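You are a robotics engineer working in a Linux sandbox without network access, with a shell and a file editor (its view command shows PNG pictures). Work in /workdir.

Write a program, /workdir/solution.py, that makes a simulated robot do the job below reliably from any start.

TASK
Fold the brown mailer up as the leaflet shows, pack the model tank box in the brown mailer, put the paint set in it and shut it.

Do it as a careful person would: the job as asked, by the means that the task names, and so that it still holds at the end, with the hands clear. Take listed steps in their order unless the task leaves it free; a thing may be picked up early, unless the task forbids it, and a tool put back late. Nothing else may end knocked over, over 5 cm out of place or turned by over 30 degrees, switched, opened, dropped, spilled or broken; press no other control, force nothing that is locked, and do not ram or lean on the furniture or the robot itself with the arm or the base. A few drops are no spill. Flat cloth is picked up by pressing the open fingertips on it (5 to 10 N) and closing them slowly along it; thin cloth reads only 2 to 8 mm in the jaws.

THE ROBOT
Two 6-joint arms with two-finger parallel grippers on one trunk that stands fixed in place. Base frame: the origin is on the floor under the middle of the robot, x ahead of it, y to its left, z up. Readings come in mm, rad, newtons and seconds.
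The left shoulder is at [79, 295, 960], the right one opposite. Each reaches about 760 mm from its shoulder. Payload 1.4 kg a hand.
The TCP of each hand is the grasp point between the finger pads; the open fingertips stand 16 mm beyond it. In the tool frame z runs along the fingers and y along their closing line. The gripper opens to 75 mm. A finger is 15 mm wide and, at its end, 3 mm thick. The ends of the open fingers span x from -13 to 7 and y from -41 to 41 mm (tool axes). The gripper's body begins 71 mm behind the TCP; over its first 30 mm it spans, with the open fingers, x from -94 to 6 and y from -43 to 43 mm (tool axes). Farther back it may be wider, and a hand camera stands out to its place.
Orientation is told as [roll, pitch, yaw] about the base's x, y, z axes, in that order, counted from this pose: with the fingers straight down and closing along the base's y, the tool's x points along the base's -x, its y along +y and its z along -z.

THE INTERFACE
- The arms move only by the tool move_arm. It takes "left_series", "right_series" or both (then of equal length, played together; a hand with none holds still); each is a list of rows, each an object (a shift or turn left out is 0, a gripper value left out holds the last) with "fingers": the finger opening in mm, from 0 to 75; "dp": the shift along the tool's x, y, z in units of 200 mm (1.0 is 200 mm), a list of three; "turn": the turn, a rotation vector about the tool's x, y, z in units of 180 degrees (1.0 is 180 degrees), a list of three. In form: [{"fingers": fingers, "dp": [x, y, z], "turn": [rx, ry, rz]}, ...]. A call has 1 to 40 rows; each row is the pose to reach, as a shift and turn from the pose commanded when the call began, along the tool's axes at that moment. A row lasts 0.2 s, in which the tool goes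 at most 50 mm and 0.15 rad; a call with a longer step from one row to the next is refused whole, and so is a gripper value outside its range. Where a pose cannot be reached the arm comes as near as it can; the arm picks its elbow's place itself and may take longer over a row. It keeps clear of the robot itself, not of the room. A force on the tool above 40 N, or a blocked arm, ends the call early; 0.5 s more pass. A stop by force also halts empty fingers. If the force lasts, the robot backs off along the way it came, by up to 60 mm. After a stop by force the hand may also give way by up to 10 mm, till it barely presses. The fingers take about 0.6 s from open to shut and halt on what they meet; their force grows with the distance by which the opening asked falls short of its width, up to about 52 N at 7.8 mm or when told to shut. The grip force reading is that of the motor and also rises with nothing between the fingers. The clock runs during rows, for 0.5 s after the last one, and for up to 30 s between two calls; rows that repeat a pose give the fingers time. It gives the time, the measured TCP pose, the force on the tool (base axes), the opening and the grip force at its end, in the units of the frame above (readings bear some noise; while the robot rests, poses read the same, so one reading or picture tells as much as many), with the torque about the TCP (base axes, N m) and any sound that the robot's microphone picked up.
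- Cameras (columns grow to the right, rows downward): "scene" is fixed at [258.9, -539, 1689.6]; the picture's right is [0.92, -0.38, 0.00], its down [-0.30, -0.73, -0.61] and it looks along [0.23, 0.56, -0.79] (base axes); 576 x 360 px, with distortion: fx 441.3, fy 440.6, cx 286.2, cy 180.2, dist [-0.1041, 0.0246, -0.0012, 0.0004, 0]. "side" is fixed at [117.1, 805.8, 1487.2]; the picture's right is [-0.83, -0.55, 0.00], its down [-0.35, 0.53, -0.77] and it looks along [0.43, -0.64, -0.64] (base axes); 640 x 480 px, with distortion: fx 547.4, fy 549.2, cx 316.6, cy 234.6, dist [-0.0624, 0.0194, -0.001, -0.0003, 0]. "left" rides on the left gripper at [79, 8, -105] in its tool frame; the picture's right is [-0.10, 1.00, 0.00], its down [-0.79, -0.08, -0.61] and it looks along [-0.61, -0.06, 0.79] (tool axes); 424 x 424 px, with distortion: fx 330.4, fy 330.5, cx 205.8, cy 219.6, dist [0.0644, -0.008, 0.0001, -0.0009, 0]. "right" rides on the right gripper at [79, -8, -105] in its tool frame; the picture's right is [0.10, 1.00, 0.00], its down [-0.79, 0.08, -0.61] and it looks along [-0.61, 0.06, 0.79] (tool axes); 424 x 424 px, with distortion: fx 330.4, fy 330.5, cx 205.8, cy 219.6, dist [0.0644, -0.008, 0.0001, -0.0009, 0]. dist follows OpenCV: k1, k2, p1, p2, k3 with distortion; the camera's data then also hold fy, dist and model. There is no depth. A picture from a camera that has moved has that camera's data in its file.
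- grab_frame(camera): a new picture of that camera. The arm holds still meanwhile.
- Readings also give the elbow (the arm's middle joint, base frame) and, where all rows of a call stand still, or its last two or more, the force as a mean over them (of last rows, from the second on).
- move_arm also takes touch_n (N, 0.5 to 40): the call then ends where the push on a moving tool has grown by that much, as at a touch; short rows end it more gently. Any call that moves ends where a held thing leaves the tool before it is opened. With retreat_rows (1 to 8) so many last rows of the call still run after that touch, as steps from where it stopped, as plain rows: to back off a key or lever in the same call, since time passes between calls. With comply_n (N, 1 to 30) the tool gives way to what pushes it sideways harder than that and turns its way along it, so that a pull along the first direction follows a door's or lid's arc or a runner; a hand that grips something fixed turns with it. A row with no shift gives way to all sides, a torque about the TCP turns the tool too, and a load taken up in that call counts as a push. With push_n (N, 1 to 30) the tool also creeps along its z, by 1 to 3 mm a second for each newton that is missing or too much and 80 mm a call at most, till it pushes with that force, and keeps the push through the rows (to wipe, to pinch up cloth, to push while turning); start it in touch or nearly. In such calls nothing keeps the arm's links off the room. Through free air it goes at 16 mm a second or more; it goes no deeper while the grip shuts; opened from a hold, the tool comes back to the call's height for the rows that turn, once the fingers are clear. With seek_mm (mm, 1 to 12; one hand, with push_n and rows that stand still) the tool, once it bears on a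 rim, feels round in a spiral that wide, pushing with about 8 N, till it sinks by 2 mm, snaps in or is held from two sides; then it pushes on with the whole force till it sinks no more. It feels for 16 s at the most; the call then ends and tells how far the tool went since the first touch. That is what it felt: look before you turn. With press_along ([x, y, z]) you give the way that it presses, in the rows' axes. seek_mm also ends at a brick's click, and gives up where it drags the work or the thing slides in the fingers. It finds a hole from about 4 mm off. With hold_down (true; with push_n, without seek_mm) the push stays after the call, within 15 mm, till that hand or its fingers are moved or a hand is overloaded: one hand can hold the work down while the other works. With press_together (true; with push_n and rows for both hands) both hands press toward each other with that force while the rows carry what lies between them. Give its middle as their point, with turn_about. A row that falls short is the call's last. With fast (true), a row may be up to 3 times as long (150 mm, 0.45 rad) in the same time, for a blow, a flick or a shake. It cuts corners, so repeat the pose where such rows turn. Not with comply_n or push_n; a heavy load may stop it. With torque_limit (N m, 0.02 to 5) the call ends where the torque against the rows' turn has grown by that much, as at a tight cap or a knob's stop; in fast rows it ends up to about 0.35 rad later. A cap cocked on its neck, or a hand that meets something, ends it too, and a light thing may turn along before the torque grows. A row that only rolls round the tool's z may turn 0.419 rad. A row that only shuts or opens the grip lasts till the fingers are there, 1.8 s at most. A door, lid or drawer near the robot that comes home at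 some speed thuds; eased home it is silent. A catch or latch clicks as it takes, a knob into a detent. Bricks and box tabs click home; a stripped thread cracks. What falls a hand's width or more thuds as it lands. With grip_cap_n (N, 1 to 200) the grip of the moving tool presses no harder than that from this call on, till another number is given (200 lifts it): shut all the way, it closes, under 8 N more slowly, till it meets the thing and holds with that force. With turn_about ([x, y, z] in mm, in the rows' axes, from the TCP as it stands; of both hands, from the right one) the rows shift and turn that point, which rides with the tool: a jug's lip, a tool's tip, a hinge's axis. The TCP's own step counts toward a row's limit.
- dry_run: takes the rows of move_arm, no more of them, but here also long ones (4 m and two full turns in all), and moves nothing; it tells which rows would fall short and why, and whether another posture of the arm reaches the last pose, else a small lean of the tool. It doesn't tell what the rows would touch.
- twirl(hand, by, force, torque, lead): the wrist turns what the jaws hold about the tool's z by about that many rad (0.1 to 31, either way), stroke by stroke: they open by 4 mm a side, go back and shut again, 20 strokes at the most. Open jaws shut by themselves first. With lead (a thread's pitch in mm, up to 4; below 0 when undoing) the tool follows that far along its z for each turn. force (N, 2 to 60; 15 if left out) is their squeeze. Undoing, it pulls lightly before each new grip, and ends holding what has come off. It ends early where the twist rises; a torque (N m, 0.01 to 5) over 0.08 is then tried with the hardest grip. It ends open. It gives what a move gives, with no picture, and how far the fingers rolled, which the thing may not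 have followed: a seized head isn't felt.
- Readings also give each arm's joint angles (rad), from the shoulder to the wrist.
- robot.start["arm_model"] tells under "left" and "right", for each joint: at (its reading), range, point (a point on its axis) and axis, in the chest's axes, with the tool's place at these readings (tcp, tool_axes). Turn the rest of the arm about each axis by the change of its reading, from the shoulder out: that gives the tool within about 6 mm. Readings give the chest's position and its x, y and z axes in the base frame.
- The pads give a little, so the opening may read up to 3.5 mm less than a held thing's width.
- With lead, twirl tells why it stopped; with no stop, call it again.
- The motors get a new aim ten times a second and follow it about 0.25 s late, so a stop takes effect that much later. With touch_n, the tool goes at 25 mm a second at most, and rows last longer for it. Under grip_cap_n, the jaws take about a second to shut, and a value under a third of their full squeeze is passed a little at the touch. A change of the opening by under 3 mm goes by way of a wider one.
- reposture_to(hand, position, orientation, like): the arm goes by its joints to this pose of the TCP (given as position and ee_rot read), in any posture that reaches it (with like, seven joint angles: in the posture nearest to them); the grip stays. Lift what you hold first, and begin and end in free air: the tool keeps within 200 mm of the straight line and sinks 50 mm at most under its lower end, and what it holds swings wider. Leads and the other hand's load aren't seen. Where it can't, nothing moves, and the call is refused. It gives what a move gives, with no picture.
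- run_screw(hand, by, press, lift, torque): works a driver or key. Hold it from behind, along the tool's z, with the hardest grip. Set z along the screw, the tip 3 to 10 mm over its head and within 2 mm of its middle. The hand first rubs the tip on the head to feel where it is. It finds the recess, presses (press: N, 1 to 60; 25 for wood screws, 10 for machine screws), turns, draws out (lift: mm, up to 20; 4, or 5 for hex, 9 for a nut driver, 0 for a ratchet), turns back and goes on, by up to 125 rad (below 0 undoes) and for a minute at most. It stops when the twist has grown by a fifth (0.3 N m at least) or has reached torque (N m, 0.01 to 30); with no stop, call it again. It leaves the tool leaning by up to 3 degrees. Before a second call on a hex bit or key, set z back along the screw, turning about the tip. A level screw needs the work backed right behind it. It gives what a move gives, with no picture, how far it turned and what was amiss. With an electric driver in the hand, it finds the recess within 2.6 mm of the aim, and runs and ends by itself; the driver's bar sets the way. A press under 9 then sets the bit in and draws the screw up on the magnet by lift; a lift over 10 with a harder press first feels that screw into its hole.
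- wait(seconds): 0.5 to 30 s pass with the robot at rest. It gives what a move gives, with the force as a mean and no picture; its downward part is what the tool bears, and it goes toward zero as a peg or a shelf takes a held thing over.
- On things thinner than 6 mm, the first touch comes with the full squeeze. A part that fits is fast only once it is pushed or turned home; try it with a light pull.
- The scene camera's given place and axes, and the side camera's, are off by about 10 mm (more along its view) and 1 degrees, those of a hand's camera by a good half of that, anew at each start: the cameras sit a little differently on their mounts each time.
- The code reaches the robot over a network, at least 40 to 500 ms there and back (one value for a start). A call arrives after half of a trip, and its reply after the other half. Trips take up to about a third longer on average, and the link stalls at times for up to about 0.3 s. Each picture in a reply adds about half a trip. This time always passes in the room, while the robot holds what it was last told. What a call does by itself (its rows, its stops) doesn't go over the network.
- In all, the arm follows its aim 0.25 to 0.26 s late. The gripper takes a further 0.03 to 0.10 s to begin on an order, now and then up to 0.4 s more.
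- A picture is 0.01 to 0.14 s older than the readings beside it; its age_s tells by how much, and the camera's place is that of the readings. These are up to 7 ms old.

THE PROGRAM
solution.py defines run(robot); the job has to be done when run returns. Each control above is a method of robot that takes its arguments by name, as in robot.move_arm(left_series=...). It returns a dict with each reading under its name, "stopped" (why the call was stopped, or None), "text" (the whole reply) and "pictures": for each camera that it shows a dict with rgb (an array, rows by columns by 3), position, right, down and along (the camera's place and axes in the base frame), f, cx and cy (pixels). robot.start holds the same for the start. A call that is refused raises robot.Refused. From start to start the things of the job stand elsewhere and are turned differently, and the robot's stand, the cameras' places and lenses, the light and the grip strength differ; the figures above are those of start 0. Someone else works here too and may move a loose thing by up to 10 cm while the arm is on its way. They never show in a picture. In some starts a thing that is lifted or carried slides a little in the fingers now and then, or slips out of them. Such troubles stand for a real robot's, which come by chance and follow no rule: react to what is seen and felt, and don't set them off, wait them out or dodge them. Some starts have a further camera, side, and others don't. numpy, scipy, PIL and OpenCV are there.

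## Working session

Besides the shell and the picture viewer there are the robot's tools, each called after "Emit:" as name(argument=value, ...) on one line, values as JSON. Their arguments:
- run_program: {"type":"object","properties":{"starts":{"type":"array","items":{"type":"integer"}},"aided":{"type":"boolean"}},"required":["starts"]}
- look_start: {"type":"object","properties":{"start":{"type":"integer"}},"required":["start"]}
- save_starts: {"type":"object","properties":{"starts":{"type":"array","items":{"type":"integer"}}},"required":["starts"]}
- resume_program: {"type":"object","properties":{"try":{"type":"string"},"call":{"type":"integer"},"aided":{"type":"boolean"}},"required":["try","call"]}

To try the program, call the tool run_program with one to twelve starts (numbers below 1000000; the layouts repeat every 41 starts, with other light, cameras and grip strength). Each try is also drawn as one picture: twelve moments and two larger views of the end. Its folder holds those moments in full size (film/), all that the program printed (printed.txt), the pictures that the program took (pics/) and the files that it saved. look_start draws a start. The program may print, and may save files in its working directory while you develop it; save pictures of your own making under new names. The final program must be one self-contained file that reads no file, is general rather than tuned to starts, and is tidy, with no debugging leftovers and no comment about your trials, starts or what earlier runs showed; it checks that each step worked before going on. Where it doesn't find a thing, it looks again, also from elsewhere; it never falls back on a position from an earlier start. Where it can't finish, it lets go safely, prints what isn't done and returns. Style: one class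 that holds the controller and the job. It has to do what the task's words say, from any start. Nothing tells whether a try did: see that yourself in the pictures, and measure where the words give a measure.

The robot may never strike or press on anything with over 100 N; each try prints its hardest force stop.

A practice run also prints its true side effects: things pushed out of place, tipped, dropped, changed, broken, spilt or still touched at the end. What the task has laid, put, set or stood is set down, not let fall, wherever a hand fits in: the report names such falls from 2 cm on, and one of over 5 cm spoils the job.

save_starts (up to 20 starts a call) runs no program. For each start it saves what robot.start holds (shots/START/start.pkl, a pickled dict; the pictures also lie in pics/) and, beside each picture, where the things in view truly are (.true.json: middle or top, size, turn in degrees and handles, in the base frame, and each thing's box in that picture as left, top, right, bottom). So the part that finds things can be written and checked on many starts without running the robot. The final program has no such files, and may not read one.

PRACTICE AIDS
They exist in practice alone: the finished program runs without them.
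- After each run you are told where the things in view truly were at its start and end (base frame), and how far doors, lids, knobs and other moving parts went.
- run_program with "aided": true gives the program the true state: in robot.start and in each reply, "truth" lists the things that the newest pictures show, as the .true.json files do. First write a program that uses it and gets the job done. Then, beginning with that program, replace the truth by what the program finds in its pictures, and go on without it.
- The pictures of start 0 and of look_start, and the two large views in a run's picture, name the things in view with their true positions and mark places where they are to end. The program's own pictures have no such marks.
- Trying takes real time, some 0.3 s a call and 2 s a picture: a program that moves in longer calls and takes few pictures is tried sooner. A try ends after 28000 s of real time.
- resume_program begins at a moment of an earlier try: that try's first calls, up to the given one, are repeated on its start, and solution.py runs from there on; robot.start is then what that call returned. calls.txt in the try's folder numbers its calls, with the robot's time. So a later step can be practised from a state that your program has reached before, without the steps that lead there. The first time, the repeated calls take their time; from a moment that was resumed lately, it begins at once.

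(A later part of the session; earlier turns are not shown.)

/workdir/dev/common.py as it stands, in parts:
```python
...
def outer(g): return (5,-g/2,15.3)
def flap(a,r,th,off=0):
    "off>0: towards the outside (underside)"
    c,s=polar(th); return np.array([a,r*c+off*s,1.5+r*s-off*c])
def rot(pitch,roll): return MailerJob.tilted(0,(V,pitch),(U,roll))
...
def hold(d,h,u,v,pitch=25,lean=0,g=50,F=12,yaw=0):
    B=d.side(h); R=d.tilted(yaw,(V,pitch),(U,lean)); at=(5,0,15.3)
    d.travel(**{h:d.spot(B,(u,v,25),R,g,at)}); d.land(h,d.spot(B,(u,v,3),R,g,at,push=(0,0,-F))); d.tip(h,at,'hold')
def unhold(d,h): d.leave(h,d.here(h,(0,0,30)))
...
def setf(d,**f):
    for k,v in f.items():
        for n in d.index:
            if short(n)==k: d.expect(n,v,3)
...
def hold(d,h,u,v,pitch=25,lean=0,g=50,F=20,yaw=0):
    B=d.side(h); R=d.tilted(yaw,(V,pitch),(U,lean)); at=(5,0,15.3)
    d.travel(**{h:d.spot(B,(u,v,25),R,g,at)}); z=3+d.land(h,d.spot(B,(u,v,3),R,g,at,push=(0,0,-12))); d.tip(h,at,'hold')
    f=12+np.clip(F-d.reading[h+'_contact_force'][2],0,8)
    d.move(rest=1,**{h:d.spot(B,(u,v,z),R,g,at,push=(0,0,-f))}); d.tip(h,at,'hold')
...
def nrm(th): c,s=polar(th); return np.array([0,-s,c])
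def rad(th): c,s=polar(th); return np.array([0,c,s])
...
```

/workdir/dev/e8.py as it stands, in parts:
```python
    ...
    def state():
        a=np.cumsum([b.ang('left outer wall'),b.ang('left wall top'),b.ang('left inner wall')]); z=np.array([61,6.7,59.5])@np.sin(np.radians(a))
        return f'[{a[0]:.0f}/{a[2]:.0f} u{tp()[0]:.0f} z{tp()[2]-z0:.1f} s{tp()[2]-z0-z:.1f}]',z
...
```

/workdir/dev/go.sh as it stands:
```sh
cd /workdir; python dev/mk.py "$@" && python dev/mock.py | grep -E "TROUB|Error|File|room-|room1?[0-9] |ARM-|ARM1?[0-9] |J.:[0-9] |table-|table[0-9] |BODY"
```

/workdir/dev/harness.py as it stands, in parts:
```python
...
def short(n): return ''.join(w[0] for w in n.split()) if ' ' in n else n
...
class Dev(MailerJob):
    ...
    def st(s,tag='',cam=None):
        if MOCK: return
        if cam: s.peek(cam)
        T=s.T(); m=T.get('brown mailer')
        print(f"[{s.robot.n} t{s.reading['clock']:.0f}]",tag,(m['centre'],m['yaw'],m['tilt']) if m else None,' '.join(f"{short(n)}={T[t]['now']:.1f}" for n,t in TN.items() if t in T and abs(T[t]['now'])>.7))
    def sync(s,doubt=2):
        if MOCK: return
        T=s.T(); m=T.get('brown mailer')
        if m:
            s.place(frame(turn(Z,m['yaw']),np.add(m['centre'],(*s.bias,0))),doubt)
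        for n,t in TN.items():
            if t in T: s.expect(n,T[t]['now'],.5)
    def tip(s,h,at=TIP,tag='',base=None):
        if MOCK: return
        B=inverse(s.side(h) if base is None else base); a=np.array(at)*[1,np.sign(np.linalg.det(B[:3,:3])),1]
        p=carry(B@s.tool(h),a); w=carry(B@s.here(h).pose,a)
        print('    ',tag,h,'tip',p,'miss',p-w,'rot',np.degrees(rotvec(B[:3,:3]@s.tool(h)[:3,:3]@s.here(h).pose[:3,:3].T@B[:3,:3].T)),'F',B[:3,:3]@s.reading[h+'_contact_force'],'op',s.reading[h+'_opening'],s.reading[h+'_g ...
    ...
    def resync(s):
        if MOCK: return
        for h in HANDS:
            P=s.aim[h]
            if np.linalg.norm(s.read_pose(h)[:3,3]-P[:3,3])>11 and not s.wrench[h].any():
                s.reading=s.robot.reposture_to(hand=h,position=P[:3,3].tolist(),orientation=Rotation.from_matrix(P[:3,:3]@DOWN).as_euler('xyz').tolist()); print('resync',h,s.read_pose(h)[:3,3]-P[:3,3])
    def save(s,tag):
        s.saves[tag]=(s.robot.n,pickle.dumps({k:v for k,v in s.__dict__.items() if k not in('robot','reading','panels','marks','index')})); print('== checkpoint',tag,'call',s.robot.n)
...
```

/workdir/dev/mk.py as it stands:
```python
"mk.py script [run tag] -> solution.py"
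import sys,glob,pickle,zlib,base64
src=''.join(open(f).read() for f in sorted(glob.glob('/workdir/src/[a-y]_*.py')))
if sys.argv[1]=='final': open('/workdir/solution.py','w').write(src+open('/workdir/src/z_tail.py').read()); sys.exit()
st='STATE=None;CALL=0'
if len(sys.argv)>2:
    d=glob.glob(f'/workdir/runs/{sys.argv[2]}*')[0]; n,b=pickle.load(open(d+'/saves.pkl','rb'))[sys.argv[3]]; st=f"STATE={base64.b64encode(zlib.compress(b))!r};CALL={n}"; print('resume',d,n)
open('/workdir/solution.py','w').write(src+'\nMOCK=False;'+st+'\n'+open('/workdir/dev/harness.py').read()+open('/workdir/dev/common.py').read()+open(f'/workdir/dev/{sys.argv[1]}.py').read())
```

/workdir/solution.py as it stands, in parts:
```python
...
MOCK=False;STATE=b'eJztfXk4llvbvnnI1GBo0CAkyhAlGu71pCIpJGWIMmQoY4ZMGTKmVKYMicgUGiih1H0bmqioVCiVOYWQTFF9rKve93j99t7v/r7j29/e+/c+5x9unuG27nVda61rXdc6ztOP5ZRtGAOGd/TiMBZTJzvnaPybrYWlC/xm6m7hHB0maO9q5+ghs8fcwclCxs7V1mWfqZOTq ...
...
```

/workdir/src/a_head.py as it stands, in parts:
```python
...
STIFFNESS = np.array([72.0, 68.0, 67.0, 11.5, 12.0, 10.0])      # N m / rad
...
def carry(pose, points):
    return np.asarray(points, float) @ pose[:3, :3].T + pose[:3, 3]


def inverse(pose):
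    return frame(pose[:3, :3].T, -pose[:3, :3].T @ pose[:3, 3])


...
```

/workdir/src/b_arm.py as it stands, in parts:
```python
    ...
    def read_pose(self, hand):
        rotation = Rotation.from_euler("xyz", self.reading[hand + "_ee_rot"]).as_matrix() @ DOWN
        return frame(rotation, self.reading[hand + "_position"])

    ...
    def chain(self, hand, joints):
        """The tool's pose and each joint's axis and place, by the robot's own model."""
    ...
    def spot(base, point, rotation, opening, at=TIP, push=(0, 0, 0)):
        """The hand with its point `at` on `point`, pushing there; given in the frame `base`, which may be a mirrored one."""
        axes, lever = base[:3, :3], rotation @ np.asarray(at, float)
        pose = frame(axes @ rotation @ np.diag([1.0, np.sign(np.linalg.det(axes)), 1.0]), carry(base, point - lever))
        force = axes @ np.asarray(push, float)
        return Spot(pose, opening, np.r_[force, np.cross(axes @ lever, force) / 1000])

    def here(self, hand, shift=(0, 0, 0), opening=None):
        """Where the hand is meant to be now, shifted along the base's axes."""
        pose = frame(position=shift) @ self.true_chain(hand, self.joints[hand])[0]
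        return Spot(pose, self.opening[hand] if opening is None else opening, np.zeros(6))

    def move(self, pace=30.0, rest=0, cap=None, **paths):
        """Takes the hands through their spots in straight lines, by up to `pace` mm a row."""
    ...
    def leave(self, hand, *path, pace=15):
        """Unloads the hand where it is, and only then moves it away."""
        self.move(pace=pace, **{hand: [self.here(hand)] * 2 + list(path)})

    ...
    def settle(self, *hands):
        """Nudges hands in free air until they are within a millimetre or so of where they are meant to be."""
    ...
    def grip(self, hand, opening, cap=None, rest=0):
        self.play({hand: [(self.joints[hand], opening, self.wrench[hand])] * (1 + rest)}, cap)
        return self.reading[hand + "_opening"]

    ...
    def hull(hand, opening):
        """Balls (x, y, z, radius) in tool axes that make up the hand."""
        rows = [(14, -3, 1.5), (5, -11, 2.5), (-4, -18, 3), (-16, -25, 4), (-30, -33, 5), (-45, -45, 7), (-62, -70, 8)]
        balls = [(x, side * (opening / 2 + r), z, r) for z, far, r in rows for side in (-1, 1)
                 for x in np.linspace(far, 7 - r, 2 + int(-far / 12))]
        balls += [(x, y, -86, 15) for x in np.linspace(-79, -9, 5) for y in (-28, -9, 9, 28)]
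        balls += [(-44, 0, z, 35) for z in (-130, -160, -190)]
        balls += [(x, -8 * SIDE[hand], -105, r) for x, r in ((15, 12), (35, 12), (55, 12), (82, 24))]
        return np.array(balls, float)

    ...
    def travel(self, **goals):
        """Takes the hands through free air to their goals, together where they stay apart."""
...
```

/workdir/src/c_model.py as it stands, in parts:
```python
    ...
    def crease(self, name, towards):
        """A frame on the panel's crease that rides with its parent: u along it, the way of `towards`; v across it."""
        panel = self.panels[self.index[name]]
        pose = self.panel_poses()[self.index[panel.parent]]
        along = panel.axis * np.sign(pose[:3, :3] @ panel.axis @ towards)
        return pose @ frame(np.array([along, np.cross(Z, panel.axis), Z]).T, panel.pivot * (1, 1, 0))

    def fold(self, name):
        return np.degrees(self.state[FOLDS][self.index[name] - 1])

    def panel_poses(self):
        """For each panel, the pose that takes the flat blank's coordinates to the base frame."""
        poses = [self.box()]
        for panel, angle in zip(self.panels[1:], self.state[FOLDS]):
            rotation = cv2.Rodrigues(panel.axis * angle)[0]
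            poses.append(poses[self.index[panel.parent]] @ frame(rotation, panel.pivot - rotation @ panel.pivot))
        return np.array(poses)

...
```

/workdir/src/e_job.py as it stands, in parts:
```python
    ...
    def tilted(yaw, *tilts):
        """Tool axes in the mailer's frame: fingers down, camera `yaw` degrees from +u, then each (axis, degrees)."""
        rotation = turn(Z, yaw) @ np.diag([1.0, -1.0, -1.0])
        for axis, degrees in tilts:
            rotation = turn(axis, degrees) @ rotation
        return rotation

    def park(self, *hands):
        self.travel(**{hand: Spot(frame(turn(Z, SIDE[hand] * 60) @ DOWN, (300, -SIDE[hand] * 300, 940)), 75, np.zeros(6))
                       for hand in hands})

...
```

Emit:
resume_program(try="037_start6", call=133, aided=true)

```text
start 6: the program ran to its end; ended at 275 s after 38 calls; force stops 0; side effects: none; picture: runs/039_start6/film.png
truly, at the start (base frame, mm): brown mailer middle [359.0, -21.0, 751.0], turned -83.0 degrees; model tank box middle [369.0, 354.0, 760.0], turned -59.0 degrees; brown mailer inside top [363.0, -20.0, 753.0], turned -83.0 degrees; paint set middle [631.0, -86.0, 758.0], turned -169.0 degrees; brown mailer left wall top middle [342.0, 131.0, 751.0], turned to -0.0 degrees (shut 90.0, open 0.0); brown mailer right front ear middle [292.0, -137.0, 751.0], turned to -0.0 degrees (shut 90.0, open 0.0); brown mailer left inner wall middle [338.0, 164.0, 751.0], turned to -0.0 degrees (shut 90.0, open 0.0); brown mailer left outer wall middle [346.0, 97.0, 751.0], turned to 0.0 degrees (shut 90.0, open 0.0); brown mailer right outer wall middle [373.0, -139.0, 751.0], turned to 0.0 degrees (shut 90.0, open 0.0); brown mailer left front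 ear middle [267.0, 77.0, 751.0], turned to -0.0 degrees (shut 90.0, open 0.0); brown mailer front wall middle [278.0, -30.0, 751.0], turned to 0.0 degrees (shut 90.0, open 0.0); brown mailer right wall top middle [377.0, -173.0, 751.0], turned to -0.0 degrees (shut 90.0, open 0.0); brown mailer right inner wall middle [381.0, -206.0, 751.0], turned to -0.0 degrees (shut 90.0, open 0.0); brown mailer left back ear middle [427.0, 95.0, 751.0], turned to 0.0 degrees (shut 90.0, open 0.0); brown mailer right back ear middle [452.0, -119.0, 751.0], turned to 0.0 degrees (shut 90.0, open 0.0); brown mailer back wall middle [441.0, -12.0, 751.0], turned to -0.0 degrees (shut 90.0, open 0.0)
truly, at the end (base frame, mm): brown mailer middle [403.0, -13.0, 751.0], turned -97.0 degrees; model tank box middle [369.0, 354.0, 760.0], turned -59.0 degrees; brown mailer inside top [407.0, -13.0, 753.0], turned -97.0 degrees; paint set middle [660.0, -131.0, 758.0], turned -156.0 degrees; brown mailer right inner wall middle [381.0, -197.0, 758.0], turned to 12.2 degrees (shut 90.0, open 0.0); brown mailer right wall top middle [385.0, -165.0, 752.0], turned to -0.6 degrees (shut 90.0, open 0.0); brown mailer right front ear middle [317.0, -111.0, 771.0], turned to -0.9 degrees (shut 90.0, open 0.0); brown mailer left inner wall middle [425.0, 172.0, 755.0], turned to 5.4 degrees (shut 90.0, open 0.0); brown mailer left front ear middle [343.0, 103.0, 771.0], turned to 0.1 degrees (shut 90.0, open 0.0); brown mailer right outer wall middle [389.0, -131.0, 752.0], turned to 0.2 degrees (shut 90.0, open 0.0); brown mailer left wall top middle [421.0, 139.0, 752.0], turned to 0.4 degrees (shut 90.0, open 0.0); brown mailer left outer wall middle [417.0, 105.0, 752.0], turned to 0.1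 degrees (shut 90.0, open 0.0); brown mailer right back ear middle [470.0, -129.0, 752.0], turned to 0.3 degrees (shut 90.0, open 0.0); mailer leaflet middle [587.0, 417.0, 883.0], turned -94.0 degrees; brown mailer front wall middle [329.0, -4.0, 772.0], turned to 41.5 degrees (shut 90.0, open 0.0); brown mailer left back ear middle [496.0, 84.0, 752.0], turned to 0.3 degrees (shut 90.0, open 0.0)
truly, parts that move: brown mailer left wall top turns from 90 (shut) to 0 (open) degrees: -0 at the start, -0 to 0.5 on the way, 0.4 at the end; brown mailer right front ear turns from 90 (shut) to 0 (open) degrees: -0 at the start, -1 to -0 on the way, -0.9 at the end; brown mailer left inner wall turns from 90 (shut) to 0 (open) degrees: -0 at the start, -0 to 5.4 on the way, 5.4 at the end; brown mailer left outer wall turns from 90 (shut) to 0 (open) degrees: 0 at the start, 0 to 0.2 on the way, 0.1 at the end; brown mailer right outer wall turns from 90 (shut) to 0 (open) degrees: 0 at the start, 0 to 0.3 on the way, 0.2 at the end; brown mailer left front ear turns from 90 (shut) to 0 (open) degrees: -0 at the start, -0 to 0.1 on the way, 0.1 at the end; brown mailer front wall turns from 90 (shut) to 0 (open) degrees: 0 at the start, 0 to 52.1 on the way, 41.5 at the end; brown mailer right wall top turns from 90 (shut) to 0 (open) degrees: -0 at the start, -0.7 to -0 on the way, -0.6 at the end
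[134 t183]  ([402.0, -14.0, 751.0], -97.0, 0) front=52.0 rfe=-1.0 ri=12.2 rw=10.9
     hold right tip [42.  24.6  2.6] miss [-0.   2.6 -1.6] rot [ 0.3 -0.1 -0.7] F [-1.4  1.1 11.4] op 51.6 2.0
     hold right tip [44.8 20.7 -0.2] miss [ 2.8 -1.2 -4.3] rot [-0.1 -0.3 -1.1] F [-0.8  1.6 20.1] op 52.2 2.5
      left tip [ 16.  -52.8  88.6] miss [ -6.  -54.3  37.1] rot [-11.4   2.2   1.3] F [2.1 5.1 1.2] op 40.3 0.1
[143 t198] up 90 ([403.0, -13.0, 751.0], -97.0, 0) front=52.1 rfe=-0.9 ri=12.2 rw=10.9
[145 t201] free ([403.0, -13.0, 751.0], -97.0, 0) front=44.3 rfe=-0.9 ri=12.2 rw=10.9
      left tip [ 15.6 -60.8  91.8] miss [ -6.4 -62.3  40.3] rot [-13.3   2.3   1.5] F [2.2 6.  0.1] op 40.3 0.1
[147 t204] up 90 ([403.0, -13.0, 751.0], -97.0, 0) front=44.3 rfe=-0.9 ri=12.2 rw=10.9
[149 t206] free ([403.0, -13.0, 751.0], -97.0, 0) front=43.4 rfe=-0.9 ri=12.2 rw=10.9
      left tip [ 14.9 -59.4  92.5] miss [ -7.1 -60.9  41. ] rot [-13.    2.6   1.4] F [ 0.6  3.  -0.1] op 40.3 0.0
[151 t209] up 90 ([403.0, -13.0, 751.0], -97.0, 0) front=43.4 rfe=-0.9 ri=12.2 rw=10.9
[153 t209] waited ([403.0, -13.0, 751.0], -97.0, 0) front=43.4 rfe=-0.9 ri=12.2 rw=10.9
[155 t242] free ([403.0, -13.0, 751.0], -97.0, 0) front=43.0 rfe=-0.9 ri=12.2 rw=10.9
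      left tip [ 21.6 -76.1  78.2] miss [ -0.4 -60.4  29.2] rot [-12.9   1.1   1.6] F [2.3 3.5 0.1] op 40.3 0.0
[157 t246] up 110 ([403.0, -12.0, 751.0], -97.0, 0) front=43.0 rfe=-0.9 ri=12.2 rw=10.9
[159 t249] free ([403.0, -12.0, 751.0], -97.0, 0) front=43.0 rfe=-0.9 ri=12.2 rw=10.9
      left tip [ 29.3 -80.   60.9] miss [  7.3 -52.5  17.6] rot [-10.8  -0.9   1.6] F [1.9 5.3 0.9] op 40.3 0.0
[161 t253] up 125 ([403.0, -12.0, 751.0], -97.0, 0) front=43.0 rfe=-0.9 ri=12.2 rw=10.9
[163 t257] free ([403.0, -12.0, 751.0], -97.0, 0) front=43.0 rfe=-0.9 ri=12.2 rw=10.9
      left tip [ 35.4 -74.5  37.9] miss [ 13.4 -37.2   3.1] rot [-7.6 -2.4  1.5] F [1.  5.  0.8] op 40.3 0.0
[165 t261] up 140 ([403.0, -12.0, 751.0], -97.0, 0) front=43.0 rfe=-0.9 ri=12.2
[167 t266] free ([403.0, -12.0, 751.0], -97.0, 0) front=41.5 rfe=-0.9 ri=12.2 rw=10.9
== checkpoint f3 call 171
real s 203
```

```bash
cd /workdir; ls runs/038_start6/pics runs/038_start6/film | head -40; cat dev/mont.py; python dev/mont.py 2 700 runs/038_start6/pics/*142* runs/038_start6/film/0[34]*
```

```text
runs/038_start6/film:
00_121s.png
01_129s.png
02_138s.png
03_145s.png
04_153s.png
05_162s.png
06_172s.png
07_182s.png
08_192s.png
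09_203s.png
10_236s.png
11_248s.png

runs/038_start6/pics:
165_left.json
165_left.png
174_left.json
174_left.png
176_left.json
176_left.png
178_left.json
178_left.png
181_left.json
181_left.png
183_left.json
183_left.png
186_left.json
186_left.png
188_left.json
188_left.png
191_side.json
191_side.png
import sys,cv2,glob,numpy as np,os
# mont.py cols size files...
cols=int(sys.argv[1]); w=int(sys.argv[2]); fs=sys.argv[3:]
ims=[]
for f in fs:
    im=cv2.imread(f); im=cv2.resize(im,(w,int(round(im.shape[0]*w/im.shape[1]))),interpolation=cv2.INTER_CUBIC if w>im.shape[1] else cv2.INTER_AREA)
    cv2.putText(im,os.path.basename(f)[:-4],(3,14),0,0.5,(0,255,255),1); ims.append(im)
rows=[]
for i in range(0,len(ims),cols):
    g=ims[i:i+cols]; h=max(x.shape[0] for x in g)
    g=[np.pad(x,((0,h-x.shape[0]),(0,0),(0,0))) for x in g]
    while len(g)<cols: g.append(g[0]*0)
    rows.append(np.hstack(g))
cv2.imwrite('/tmp/m.png',np.vstack(rows))[ WARN:0@0.030] global loadsave.cpp:275 findDecoder imread_('runs/038_start6/pics/*142*'): can't open/read file: check file path/integrity
Traceback (most recent call last):
  File "/workdir/dev/mont.py", line 6, in <module>
    im=cv2.imread(f); im=cv2.resize(im,(w,int(round(im.shape[0]*w/im.shape[1]))),interpolation=cv2.INTER_CUBIC if w>im.shape[1] else cv2.INTER_AREA)
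                                                    ^^^^^^^^
AttributeError: 'NoneType' object has no attribute 'shape'
```

```bash
cd /workdir; python dev/mont.py 2 640 runs/038_start6/pics/174_left.png runs/038_start6/film/08*
```

```text
(no output)
```

View /tmp/m.png

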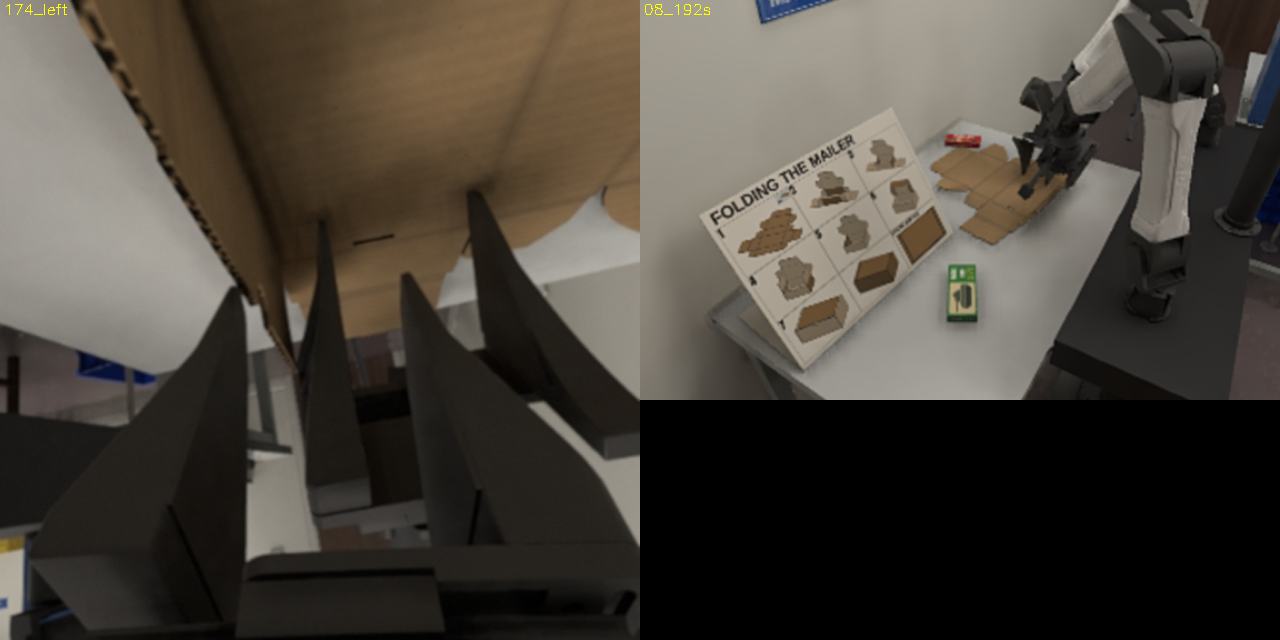

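```bash
cd /workdir
python - <<'E'
s=open('src/b_arm.py').read()
s=s.replace("(-30, -33, 5), (-45, -45, 7), (-62, -70, 8)]","(-30, -33, 5.5), (-45, -45, 7.5), (-62, -70, 10)]")
open('src/b_arm.py','w').write(s)
E
cat >> dev/common.py <<'E'
def give(d,h,p):
    "mm per N at the point"
    tool,axes,points=d.chain(h,d.joints[h]); J=np.cross(axes,p-points).T
    return J@np.diag(1/STIFFNESS)@J.T/1000
def tipin(d,h,C,at): return carry(inverse(C)@d.tool(h),np.array(at)*[1,np.sign(np.linalg.det(C[:3,:3])),1])
def bend(d,h,C,pts,ns,R,g,at,F=0,dF=None,top=12,more=2,tol=2.5,log=None):
    "through pts pushing along ns, closed loop on force"
    pts=list(pts); ns=list(ns); dF=list(dF if dF is not None else np.zeros(len(pts))); N=len(pts); out=[]
    for k in range(N+more):
        j=min(k,N-1); n=ns[j]; F=F+(dF[k] if k<N else 0)
        d.move(pace=10,**{h:d.spot(C,pts[j],R[j] if isinstance(R,list) else R,g,at,F*n)})
        miss=tipin(d,h,C,at)-pts[j]; w=C[:3,:3]@n; c=w@give(d,h,carry(C,pts[j]))@w; lag=-miss@n
        out.append(f"{F:.1f}N {miss}")
        if log and not MOCK: d.st(out[-1],log)
        if k>=N-1 and lag<tol: break
        F=float(np.clip(F+lag/c,0,top))
    if not MOCK and not log: print('     bend',' | '.join(out))
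    return F
E
cat > dev/s7.py <<'E'
def script(d):
    A,B='right','left'; d.st('',B); d.sync()
    hold(d,A,42,28,pitch=38,g=36)
    C=d.crease('front',Y); a=22; R=rot(35,-5); g=40; at=outer(g); r=46
    d.travel(**{B:d.spot(C,(a,62,60),R,g,at)}); d.move(pace=12,**{B:d.spot(C,(a,55,30),R,g,at)}); d.settle(B)
    rest=50
    for end,w in ((90,0),(90,0),(90,30),(110,0),(125,0),(140,0)):
        ths=np.arange(end,rest,-13)[::-1]
        d.move(pace=10,**{B:d.spot(C,flap(a,r,rest-12,1.5),R,g,at)})
        F=bend(d,B,C,[flap(a,r,t,1.5) for t in ths],[nrm(t) for t in ths],R,g,at,dF=[.8*(t<rest+45)+.3 for t in ths]); d.st(f'up {end}',B)
        if w and not MOCK: d.robot.wait(seconds=w); d.st('waited',B)
        rest=.66*(end-19)
        d.move(pace=10,**{B:[d.spot(C,flap(a,r,t,1.5),R,g,at,nrm(t)*F*k) for t,k in ((end-15,.5),(end-35,0),(rest-15,0))]}); d.st('free',B); d.sync(); C=d.crease('front',Y)
        if not MOCK: rest=d.fold('front')
    d.leave(B,d.here(B,(-10,0,40))); d.park(B); unhold(d,A); d.park(A); d.save('f3')
E
sh dev/go.sh s7 037 f2
```

```text
resume /workdir/runs/037_start6 133
land:204 r n5 J6:54   bodytable22 fing base:-1,back:1 | BODY ri:14
land:206 r n3 J6:54   bodytable22 fing base:-1,back:1 | BODY ri:14
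hold:741 r n3 J6:54   bodytable22 fing base:-1,back:1 | BODY ri:14
leave:211 r n7 J6:54   bodytable22 fing base:-1,back:1 | BODY ri:14
```

Emit:
resume_program(try="037_start6", call=133, aided=true)

```text
start 6: the program ran to its end; ended at 285 s after 70 calls; force stops 0; side effects: none; picture: runs/040_start6/film.png
truly, at the start (base frame, mm): brown mailer middle [359.0, -21.0, 751.0], turned -83.0 degrees; model tank box middle [369.0, 354.0, 760.0], turned -59.0 degrees; brown mailer inside top [363.0, -20.0, 753.0], turned -83.0 degrees; paint set middle [631.0, -86.0, 758.0], turned -169.0 degrees; brown mailer left wall top middle [342.0, 131.0, 751.0], turned to -0.0 degrees (shut 90.0, open 0.0); brown mailer right front ear middle [292.0, -137.0, 751.0], turned to -0.0 degrees (shut 90.0, open 0.0); brown mailer left inner wall middle [338.0, 164.0, 751.0], turned to -0.0 degrees (shut 90.0, open 0.0); brown mailer left outer wall middle [346.0, 97.0, 751.0], turned to 0.0 degrees (shut 90.0, open 0.0); brown mailer right outer wall middle [373.0, -139.0, 751.0], turned to 0.0 degrees (shut 90.0, open 0.0); brown mailer left front ear middle [267.0, 77.0, 751.0], turned to -0.0 degrees (shut 90.0, open 0.0); brown mailer front wall middle [278.0, -30.0, 751.0], turned to 0.0 degrees (shut 90.0, open 0.0); brown mailer right wall top middle [377.0, -173.0, 751.0], turned to -0.0 degrees (shut 90.0, open 0.0); brown mailer right inner wall middle [381.0, -206.0, 751.0], turned to -0.0 degrees (shut 90.0, open 0.0); brown mailer left back ear middle [427.0, 95.0, 751.0], turned to 0.0 degrees (shut 90.0, open 0.0); brown mailer right back ear middle [452.0, -119.0, 751.0], turned to 0.0 degrees (shut 90.0, open 0.0); brown mailer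 back wall middle [441.0, -12.0, 751.0], turned to -0.0 degrees (shut 90.0, open 0.0)
truly, at the end (base frame, mm): brown mailer middle [404.0, -13.0, 751.0], turned -97.0 degrees; model tank box middle [369.0, 354.0, 760.0], turned -59.0 degrees; brown mailer inside top [408.0, -13.0, 753.0], turned -97.0 degrees; paint set middle [660.0, -132.0, 758.0], turned -156.0 degrees; brown mailer right inner wall middle [381.0, -197.0, 758.0], turned to 12.2 degrees (shut 90.0, open 0.0); brown mailer right wall top middle [385.0, -165.0, 752.0], turned to -0.7 degrees (shut 90.0, open 0.0); brown mailer right front ear middle [332.0, -113.0, 780.0], turned to -0.9 degrees (shut 90.0, open 0.0); brown mailer left inner wall middle [426.0, 171.0, 755.0], turned to 5.4 degrees (shut 90.0, open 0.0); brown mailer left front ear middle [358.0, 101.0, 780.0], turned to 0.1 degrees (shut 90.0, open 0.0); brown mailer right outer wall middle [389.0, -131.0, 752.0], turned to 0.1 degrees (shut 90.0, open 0.0); brown mailer left wall top middle [422.0, 139.0, 752.0], turned to 0.5 degrees (shut 90.0, open 0.0); brown mailer left outer wall middle [418.0, 105.0, 752.0], turned to 0.1 degrees (shut 90.0, open 0.0); brown mailer right back ear middle [471.0, -129.0, 752.0], turned to 0.3 degrees (shut 90.0, open 0.0); mailer leaflet middle [587.0, 417.0, 883.0], turned -94.0 degrees; brown mailer front wall middle [345.0, -6.0, 781.0], turned to 75.4 degrees (shut 90.0, open 0.0); brown mailer left back ear middle [497.0, 84.0, 752.0], turned to 0.2 degrees (shut 90.0, open 0.0)
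truly, parts that move: brown mailer left wall top turns from 90 (shut) to 0 (open) degrees: -0 at the start, -0 to 0.5 on the way, 0.5 at the end; brown mailer right front ear turns from 90 (shut) to 0 (open) degrees: -0 at the start, -1 to -0 on the way, -0.9 at the end; brown mailer left inner wall turns from 90 (shut) to 0 (open) degrees: -0 at the start, -0 to 5.4 on the way, 5.4 at the end; brown mailer left outer wall turns from 90 (shut) to 0 (open) degrees: 0 at the start, 0 to 0.2 on the way, 0.1 at the end; brown mailer right outer wall turns from 90 (shut) to 0 (open) degrees: 0 at the start, 0 to 0.1 on the way, 0.1 at the end; brown mailer left front ear turns from 90 (shut) to 0 (open) degrees: -0 at the start, -0 to 0.1 on the way, 0.1 at the end; brown mailer front wall turns from 90 (shut) to 0 (open) degrees: 0 at the start, 0 to 131.7 on the way, 75.4 at the end; brown mailer right wall top turns from 90 (shut) to 0 (open) degrees: -0 at the start, -0.7 to -0 on the way, -0.7 at the end
[134 t183]  ([402.0, -14.0, 751.0], -97.0, 0) front=52.0 rfe=-1.0 ri=12.2 rw=10.9
     hold right tip [43.6 29.1  1.6] miss [ 1.6  1.2 -2.9] rot [ 0.3 -0.5 -0.7] F [-0.3 -0.7 11.4] op 36.0 0.5
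     hold right tip [46.5 26.7 -0.8] miss [ 4.5 -1.2 -5.2] rot [ 0.  -0.7 -1. ] F [-0.8  1.  21.6] op 36.0 0.2
     bend 1.1N [-2.  -3.4 15.8] | 1.1N [-1.6 -3.  14.4] | 1.2N [-0.8  1.2 12. ] | 2.2N [-0.8 -1.3 12.4]
[148 t200] up 90 ([404.0, -13.0, 751.0], -97.0, 0) front=90.2 rfe=-0.9 ri=12.2 rw=10.9
[150 t202] free ([404.0, -13.0, 751.0], -97.0, 0) front=52.4 rfe=-0.9 ri=12.2 rw=10.9
     bend 1.1N [-0.2 -1.  11.5] | 1.6N [-0.1 -0.4 10.4] | 2.4N [ 0.3  0.4 10.6]
[155 t206] up 90 ([404.0, -13.0, 751.0], -97.0, 0) front=90.7 rfe=-0.9 ri=12.2 rw=10.9
[157 t208] free ([404.0, -13.0, 751.0], -97.0, 0) front=54.3 rfe=-0.9 ri=12.2 rw=10.9
     bend 1.1N [-0.4 -0.7 12.9] | 1.5N [-0.5 -1.3 11.7] | 2.2N [-0.3  0.3 10.7]
[162 t212] up 90 ([404.0, -13.0, 751.0], -97.0, 0) front=91.2 rfe=-0.9 ri=12.2 rw=10.9
[164 t212] waited ([404.0, -13.0, 751.0], -97.0, 0) front=92.1 rfe=-0.9 ri=12.2 rw=10.9
[166 t245] free ([404.0, -13.0, 751.0], -97.0, 0) front=53.0 rfe=-0.9 ri=12.2 rw=10.9
     bend 1.1N [-0.6 -2.5 14.6] | 1.1N [-0.7  0.2 12. ] | 1.8N [-0.4 -0.2 11.9] | 2.8N [-0.3  0.2 11.4] | 3.3N [ 0.4 -1.  11. ] | 3.7N [ 0.9 -1.8 11.3]
[174 t252] up 110 ([404.0, -13.0, 751.0], -97.0, 0) front=108.4 rfe=-0.9 ri=12.2 rw=10.9
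[176 t254] free ([404.0, -13.0, 751.0], -97.0, 0) front=62.4 rfe=-0.9 ri=12.2 rw=10.9
     bend 1.1N [ 0.8 -1.7 12.7] | 1.6N [ 0.9 -0.4 11.6] | 2.6N [ 1.  -1.2 11.2] | 3.0N [ 1.6 -0.4 11. ] | 3.9N [ 1.2 -2.9 11.1] | 4.9N [ 2.4 -4.  10.5] | 5.5N [ 2.5 -5.1  8.8]
[185 t262] up 125 ([404.0, -13.0, 751.0], -97.0, 0) front=125.2 rfe=-0.9 ri=12.2 rw=10.9
[187 t265] free ([404.0, -13.0, 751.0], -97.0, 0) front=69.2 rfe=-0.9 ri=12.2 rw=10.9
     bend 1.1N [-0.5 -3.6 12.1] | 1.5N [-0.8 -3.  11.9] | 2.2N [ 0.  -1.9 10.5] | 3.3N [ 0.6 -2.6  9.8] | 3.9N [ 0.5 -3.4 10.4] | 5.1N [ 0.7 -0.8 12.7] | 8.1N [ 1.6 -1.9 12.4] | 10.9N [ 2.3 -2.9 12.1]
[197 t274] up 140 ([404.0, -13.0, 751.0], -97.0, 0) front=131.7 rfe=-0.9 ri=12.2 rw=10.9
[199 t276] free ([404.0, -13.0, 751.0], -97.0, 0) front=77.1 rfe=-0.9 ri=12.2 rw=10.9
== checkpoint f3 call 203
real s 238
```

```bash
cd /workdir
python - <<'E'
s=open('dev/harness.py').read()
s=s.replace("if np.linalg.norm(s.read_pose(h)[:3,3]-P[:3,3])>11 and not s.wrench[h].any():","if P[2,3]>900 and not s.wrench[h].any():")
open('dev/harness.py','w').write(s)
E
cat >> dev/common.py <<'E'
def face(d,C,name,u,v,z=0,**f):
    "point (flat coords; z=0 outside) and inward normal in frame C, at these folds"
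    st,sp=d.state.copy(),d.spread.copy(); setf(d,**f); P=inverse(C)@d.panel_poses()[d.index[name]]; d.state,d.spread=st,sp
    return carry(P,(u*(-1 if name.startswith('left') else 1),v,z)),P[:3,2]
def ear(d,h,which,end=110,lean=10):
    B=d.side(h); name=f'{h} {which} ear'; k=short(name); w=-1 if which=='front' else 1
    R=d.tilted(0,(V,45),(U,lean)); at=(3,0,15); es=[0,25,50,75,95,end]
    P=[face(d,B,name,121,w*84,-3,**{k:e}) for e in es]
    p0=P[0][0]+[0,w*30,0]
    d.travel(**{h:d.spot(B,p0+[15,0,40],R,0,at)}); d.move(pace=12,**{h:d.spot(B,p0,R,0,at)}); d.settle(h)
    F=bend(d,h,B,[p for p,n in P],[n for p,n in P],R,0,at,dF=[0,.5,.2,.2,.2,.2],top=4,log=h)
    d.move(pace=12,**{h:[d.spot(B,P[3][0],R,0,at),d.spot(B,P[3][0]+[45,0,30],R,0,at)]}); d.st('free',h)
def side(d,h,v=10,pitch=12):
    C=d.crease(h+' outer',-X); c=h[0]; name=h+' inner'; a0=d.fold(name)+d.fold(h+' top')
    F=lambda o,t,i,r:face(d,C,name,156.1+r,v,0,**{c+'o':o,c+'t':t,c+'i':i})
    at=lambda g:(2,g/2+2,15.3); S=lambda p,axis,g,f=(0,0,0),o=None:d.spot(C,p,rot(pitch,axis-90),g if o is None else o,at(g),f)
    e=F(0,0,a0,60)[0]; p=e.copy(); p[2]=7.5
    d.travel(**{h:S(p+[0,12,22],40,0)}); d.move(pace=10,**{h:S(p+[0,10,0],40,0)}); d.settle(h); d.tip(h,at(0),'before',C)
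    d.move(pace=8,**{h:S(p+[0,-12,0],40,0)}); d.tip(h,at(0),'under',C); d.st('under',h)
    W=[(15,6,6+a0),(40,11,11+a0),(65,16,16+a0),(86,22,22+a0),(88,40,38),(88,55,45)]
    for o,t,i in W:
        A=o+t+i; axis=np.clip(A-30,40,90); p,n=F(o,t,i,42)
        if A<53: p=F(o,t,i,60)[0]-20*rad(53)
        g=0 if A<160 else 70
        d.move(pace=15,**{h:S(p,axis,g,.7*n)}); d.tip(h,at(g),f'{o,t,i}',C); d.st('',h)
    for o,t,i in [(88,65,60),(90,75,72),(90,85,82)]:
        p,n=F(o,t,i,45); g=min(70,1.5-p[1]-2)
        d.move(pace=10,**{h:S(p,90,g)}); d.tip(h,at(g),f'{o,t,i}',C); d.st('',h)
    p,n=F(90,90,90,45)
    d.move(pace=10,cap=20,**{h:S(p,90,10,o=0)}); d.grip(h,0); d.tip(h,at(10),'pinch',C); d.st('',h)
    d.grip(h,0,cap=200); d.tip(h,at(10),'hard',C); d.st('',h)
    d.grip(h,25); d.st('open',h); d.leave(h,d.here(h,(0,0,70))); d.st('up',h)
E
cat > dev/s8.py <<'E'
def script(d):
    A,B='right','left'; d.st('',B); d.sync()
    hold(d,B,55,15,pitch=35,g=50,F=14)
    ear(d,A,'front'); d.sync()
    if MOCK: setf(d,rfe=60)
    d.save('e1')
    side(d,A); d.sync(); d.park(A); unhold(d,B); d.park(B); d.st('','side'); d.save('s1')
E
sh dev/go.sh s8 037 f2
```

```text
resume /workdir/runs/037_start6 133
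ear:791 r n4 J4:16 room5   fing  
bend:774 r n4 J4:18 room10   fing rfe:-3 
```

```bash
cd /workdir; ls; wc -l src/* dev/*.py
```

```text
dev
pics
runs
shots
solution.py
src
start0
   109 src/a_head.py
   267 src/b_arm.py
    84 src/c_model.py
   150 src/d_see.py
    27 src/e_job.py
     4 src/z_tail.py
    33 dev/cal.py
    30 dev/cal2.py
   117 dev/common.py
    53 dev/common_old.py
    25 dev/e1.py
    25 dev/e10.py
    16 dev/e2.py
    14 dev/e3.py
    25 dev/e4.py
    24 dev/e5.py
    33 dev/e6.py
    31 dev/e7.py
    31 dev/e8.py
    22 dev/e9.py
    24 dev/fing.py
    45 dev/fitc.py
    65 dev/flat.py
    19 dev/geom.py
    57 dev/harness.py
    27 dev/kin.py
    98 dev/lib0.py
     8 dev/mk.py
    23 dev/mock.py
    14 dev/mont.py
    19 dev/rect.py
    34 dev/rect2.py
    37 dev/s1.py
     9 dev/s2.py
    22 dev/s3.py
    16 dev/s4.py
     8 dev/s5.py
    10 dev/s6.py
    15 dev/s7.py
     7 dev/s8.py
    14 dev/scan.py
    17 dev/survey.py
    16 dev/top.py
     5 dev/zoom.py
  1729 total
```

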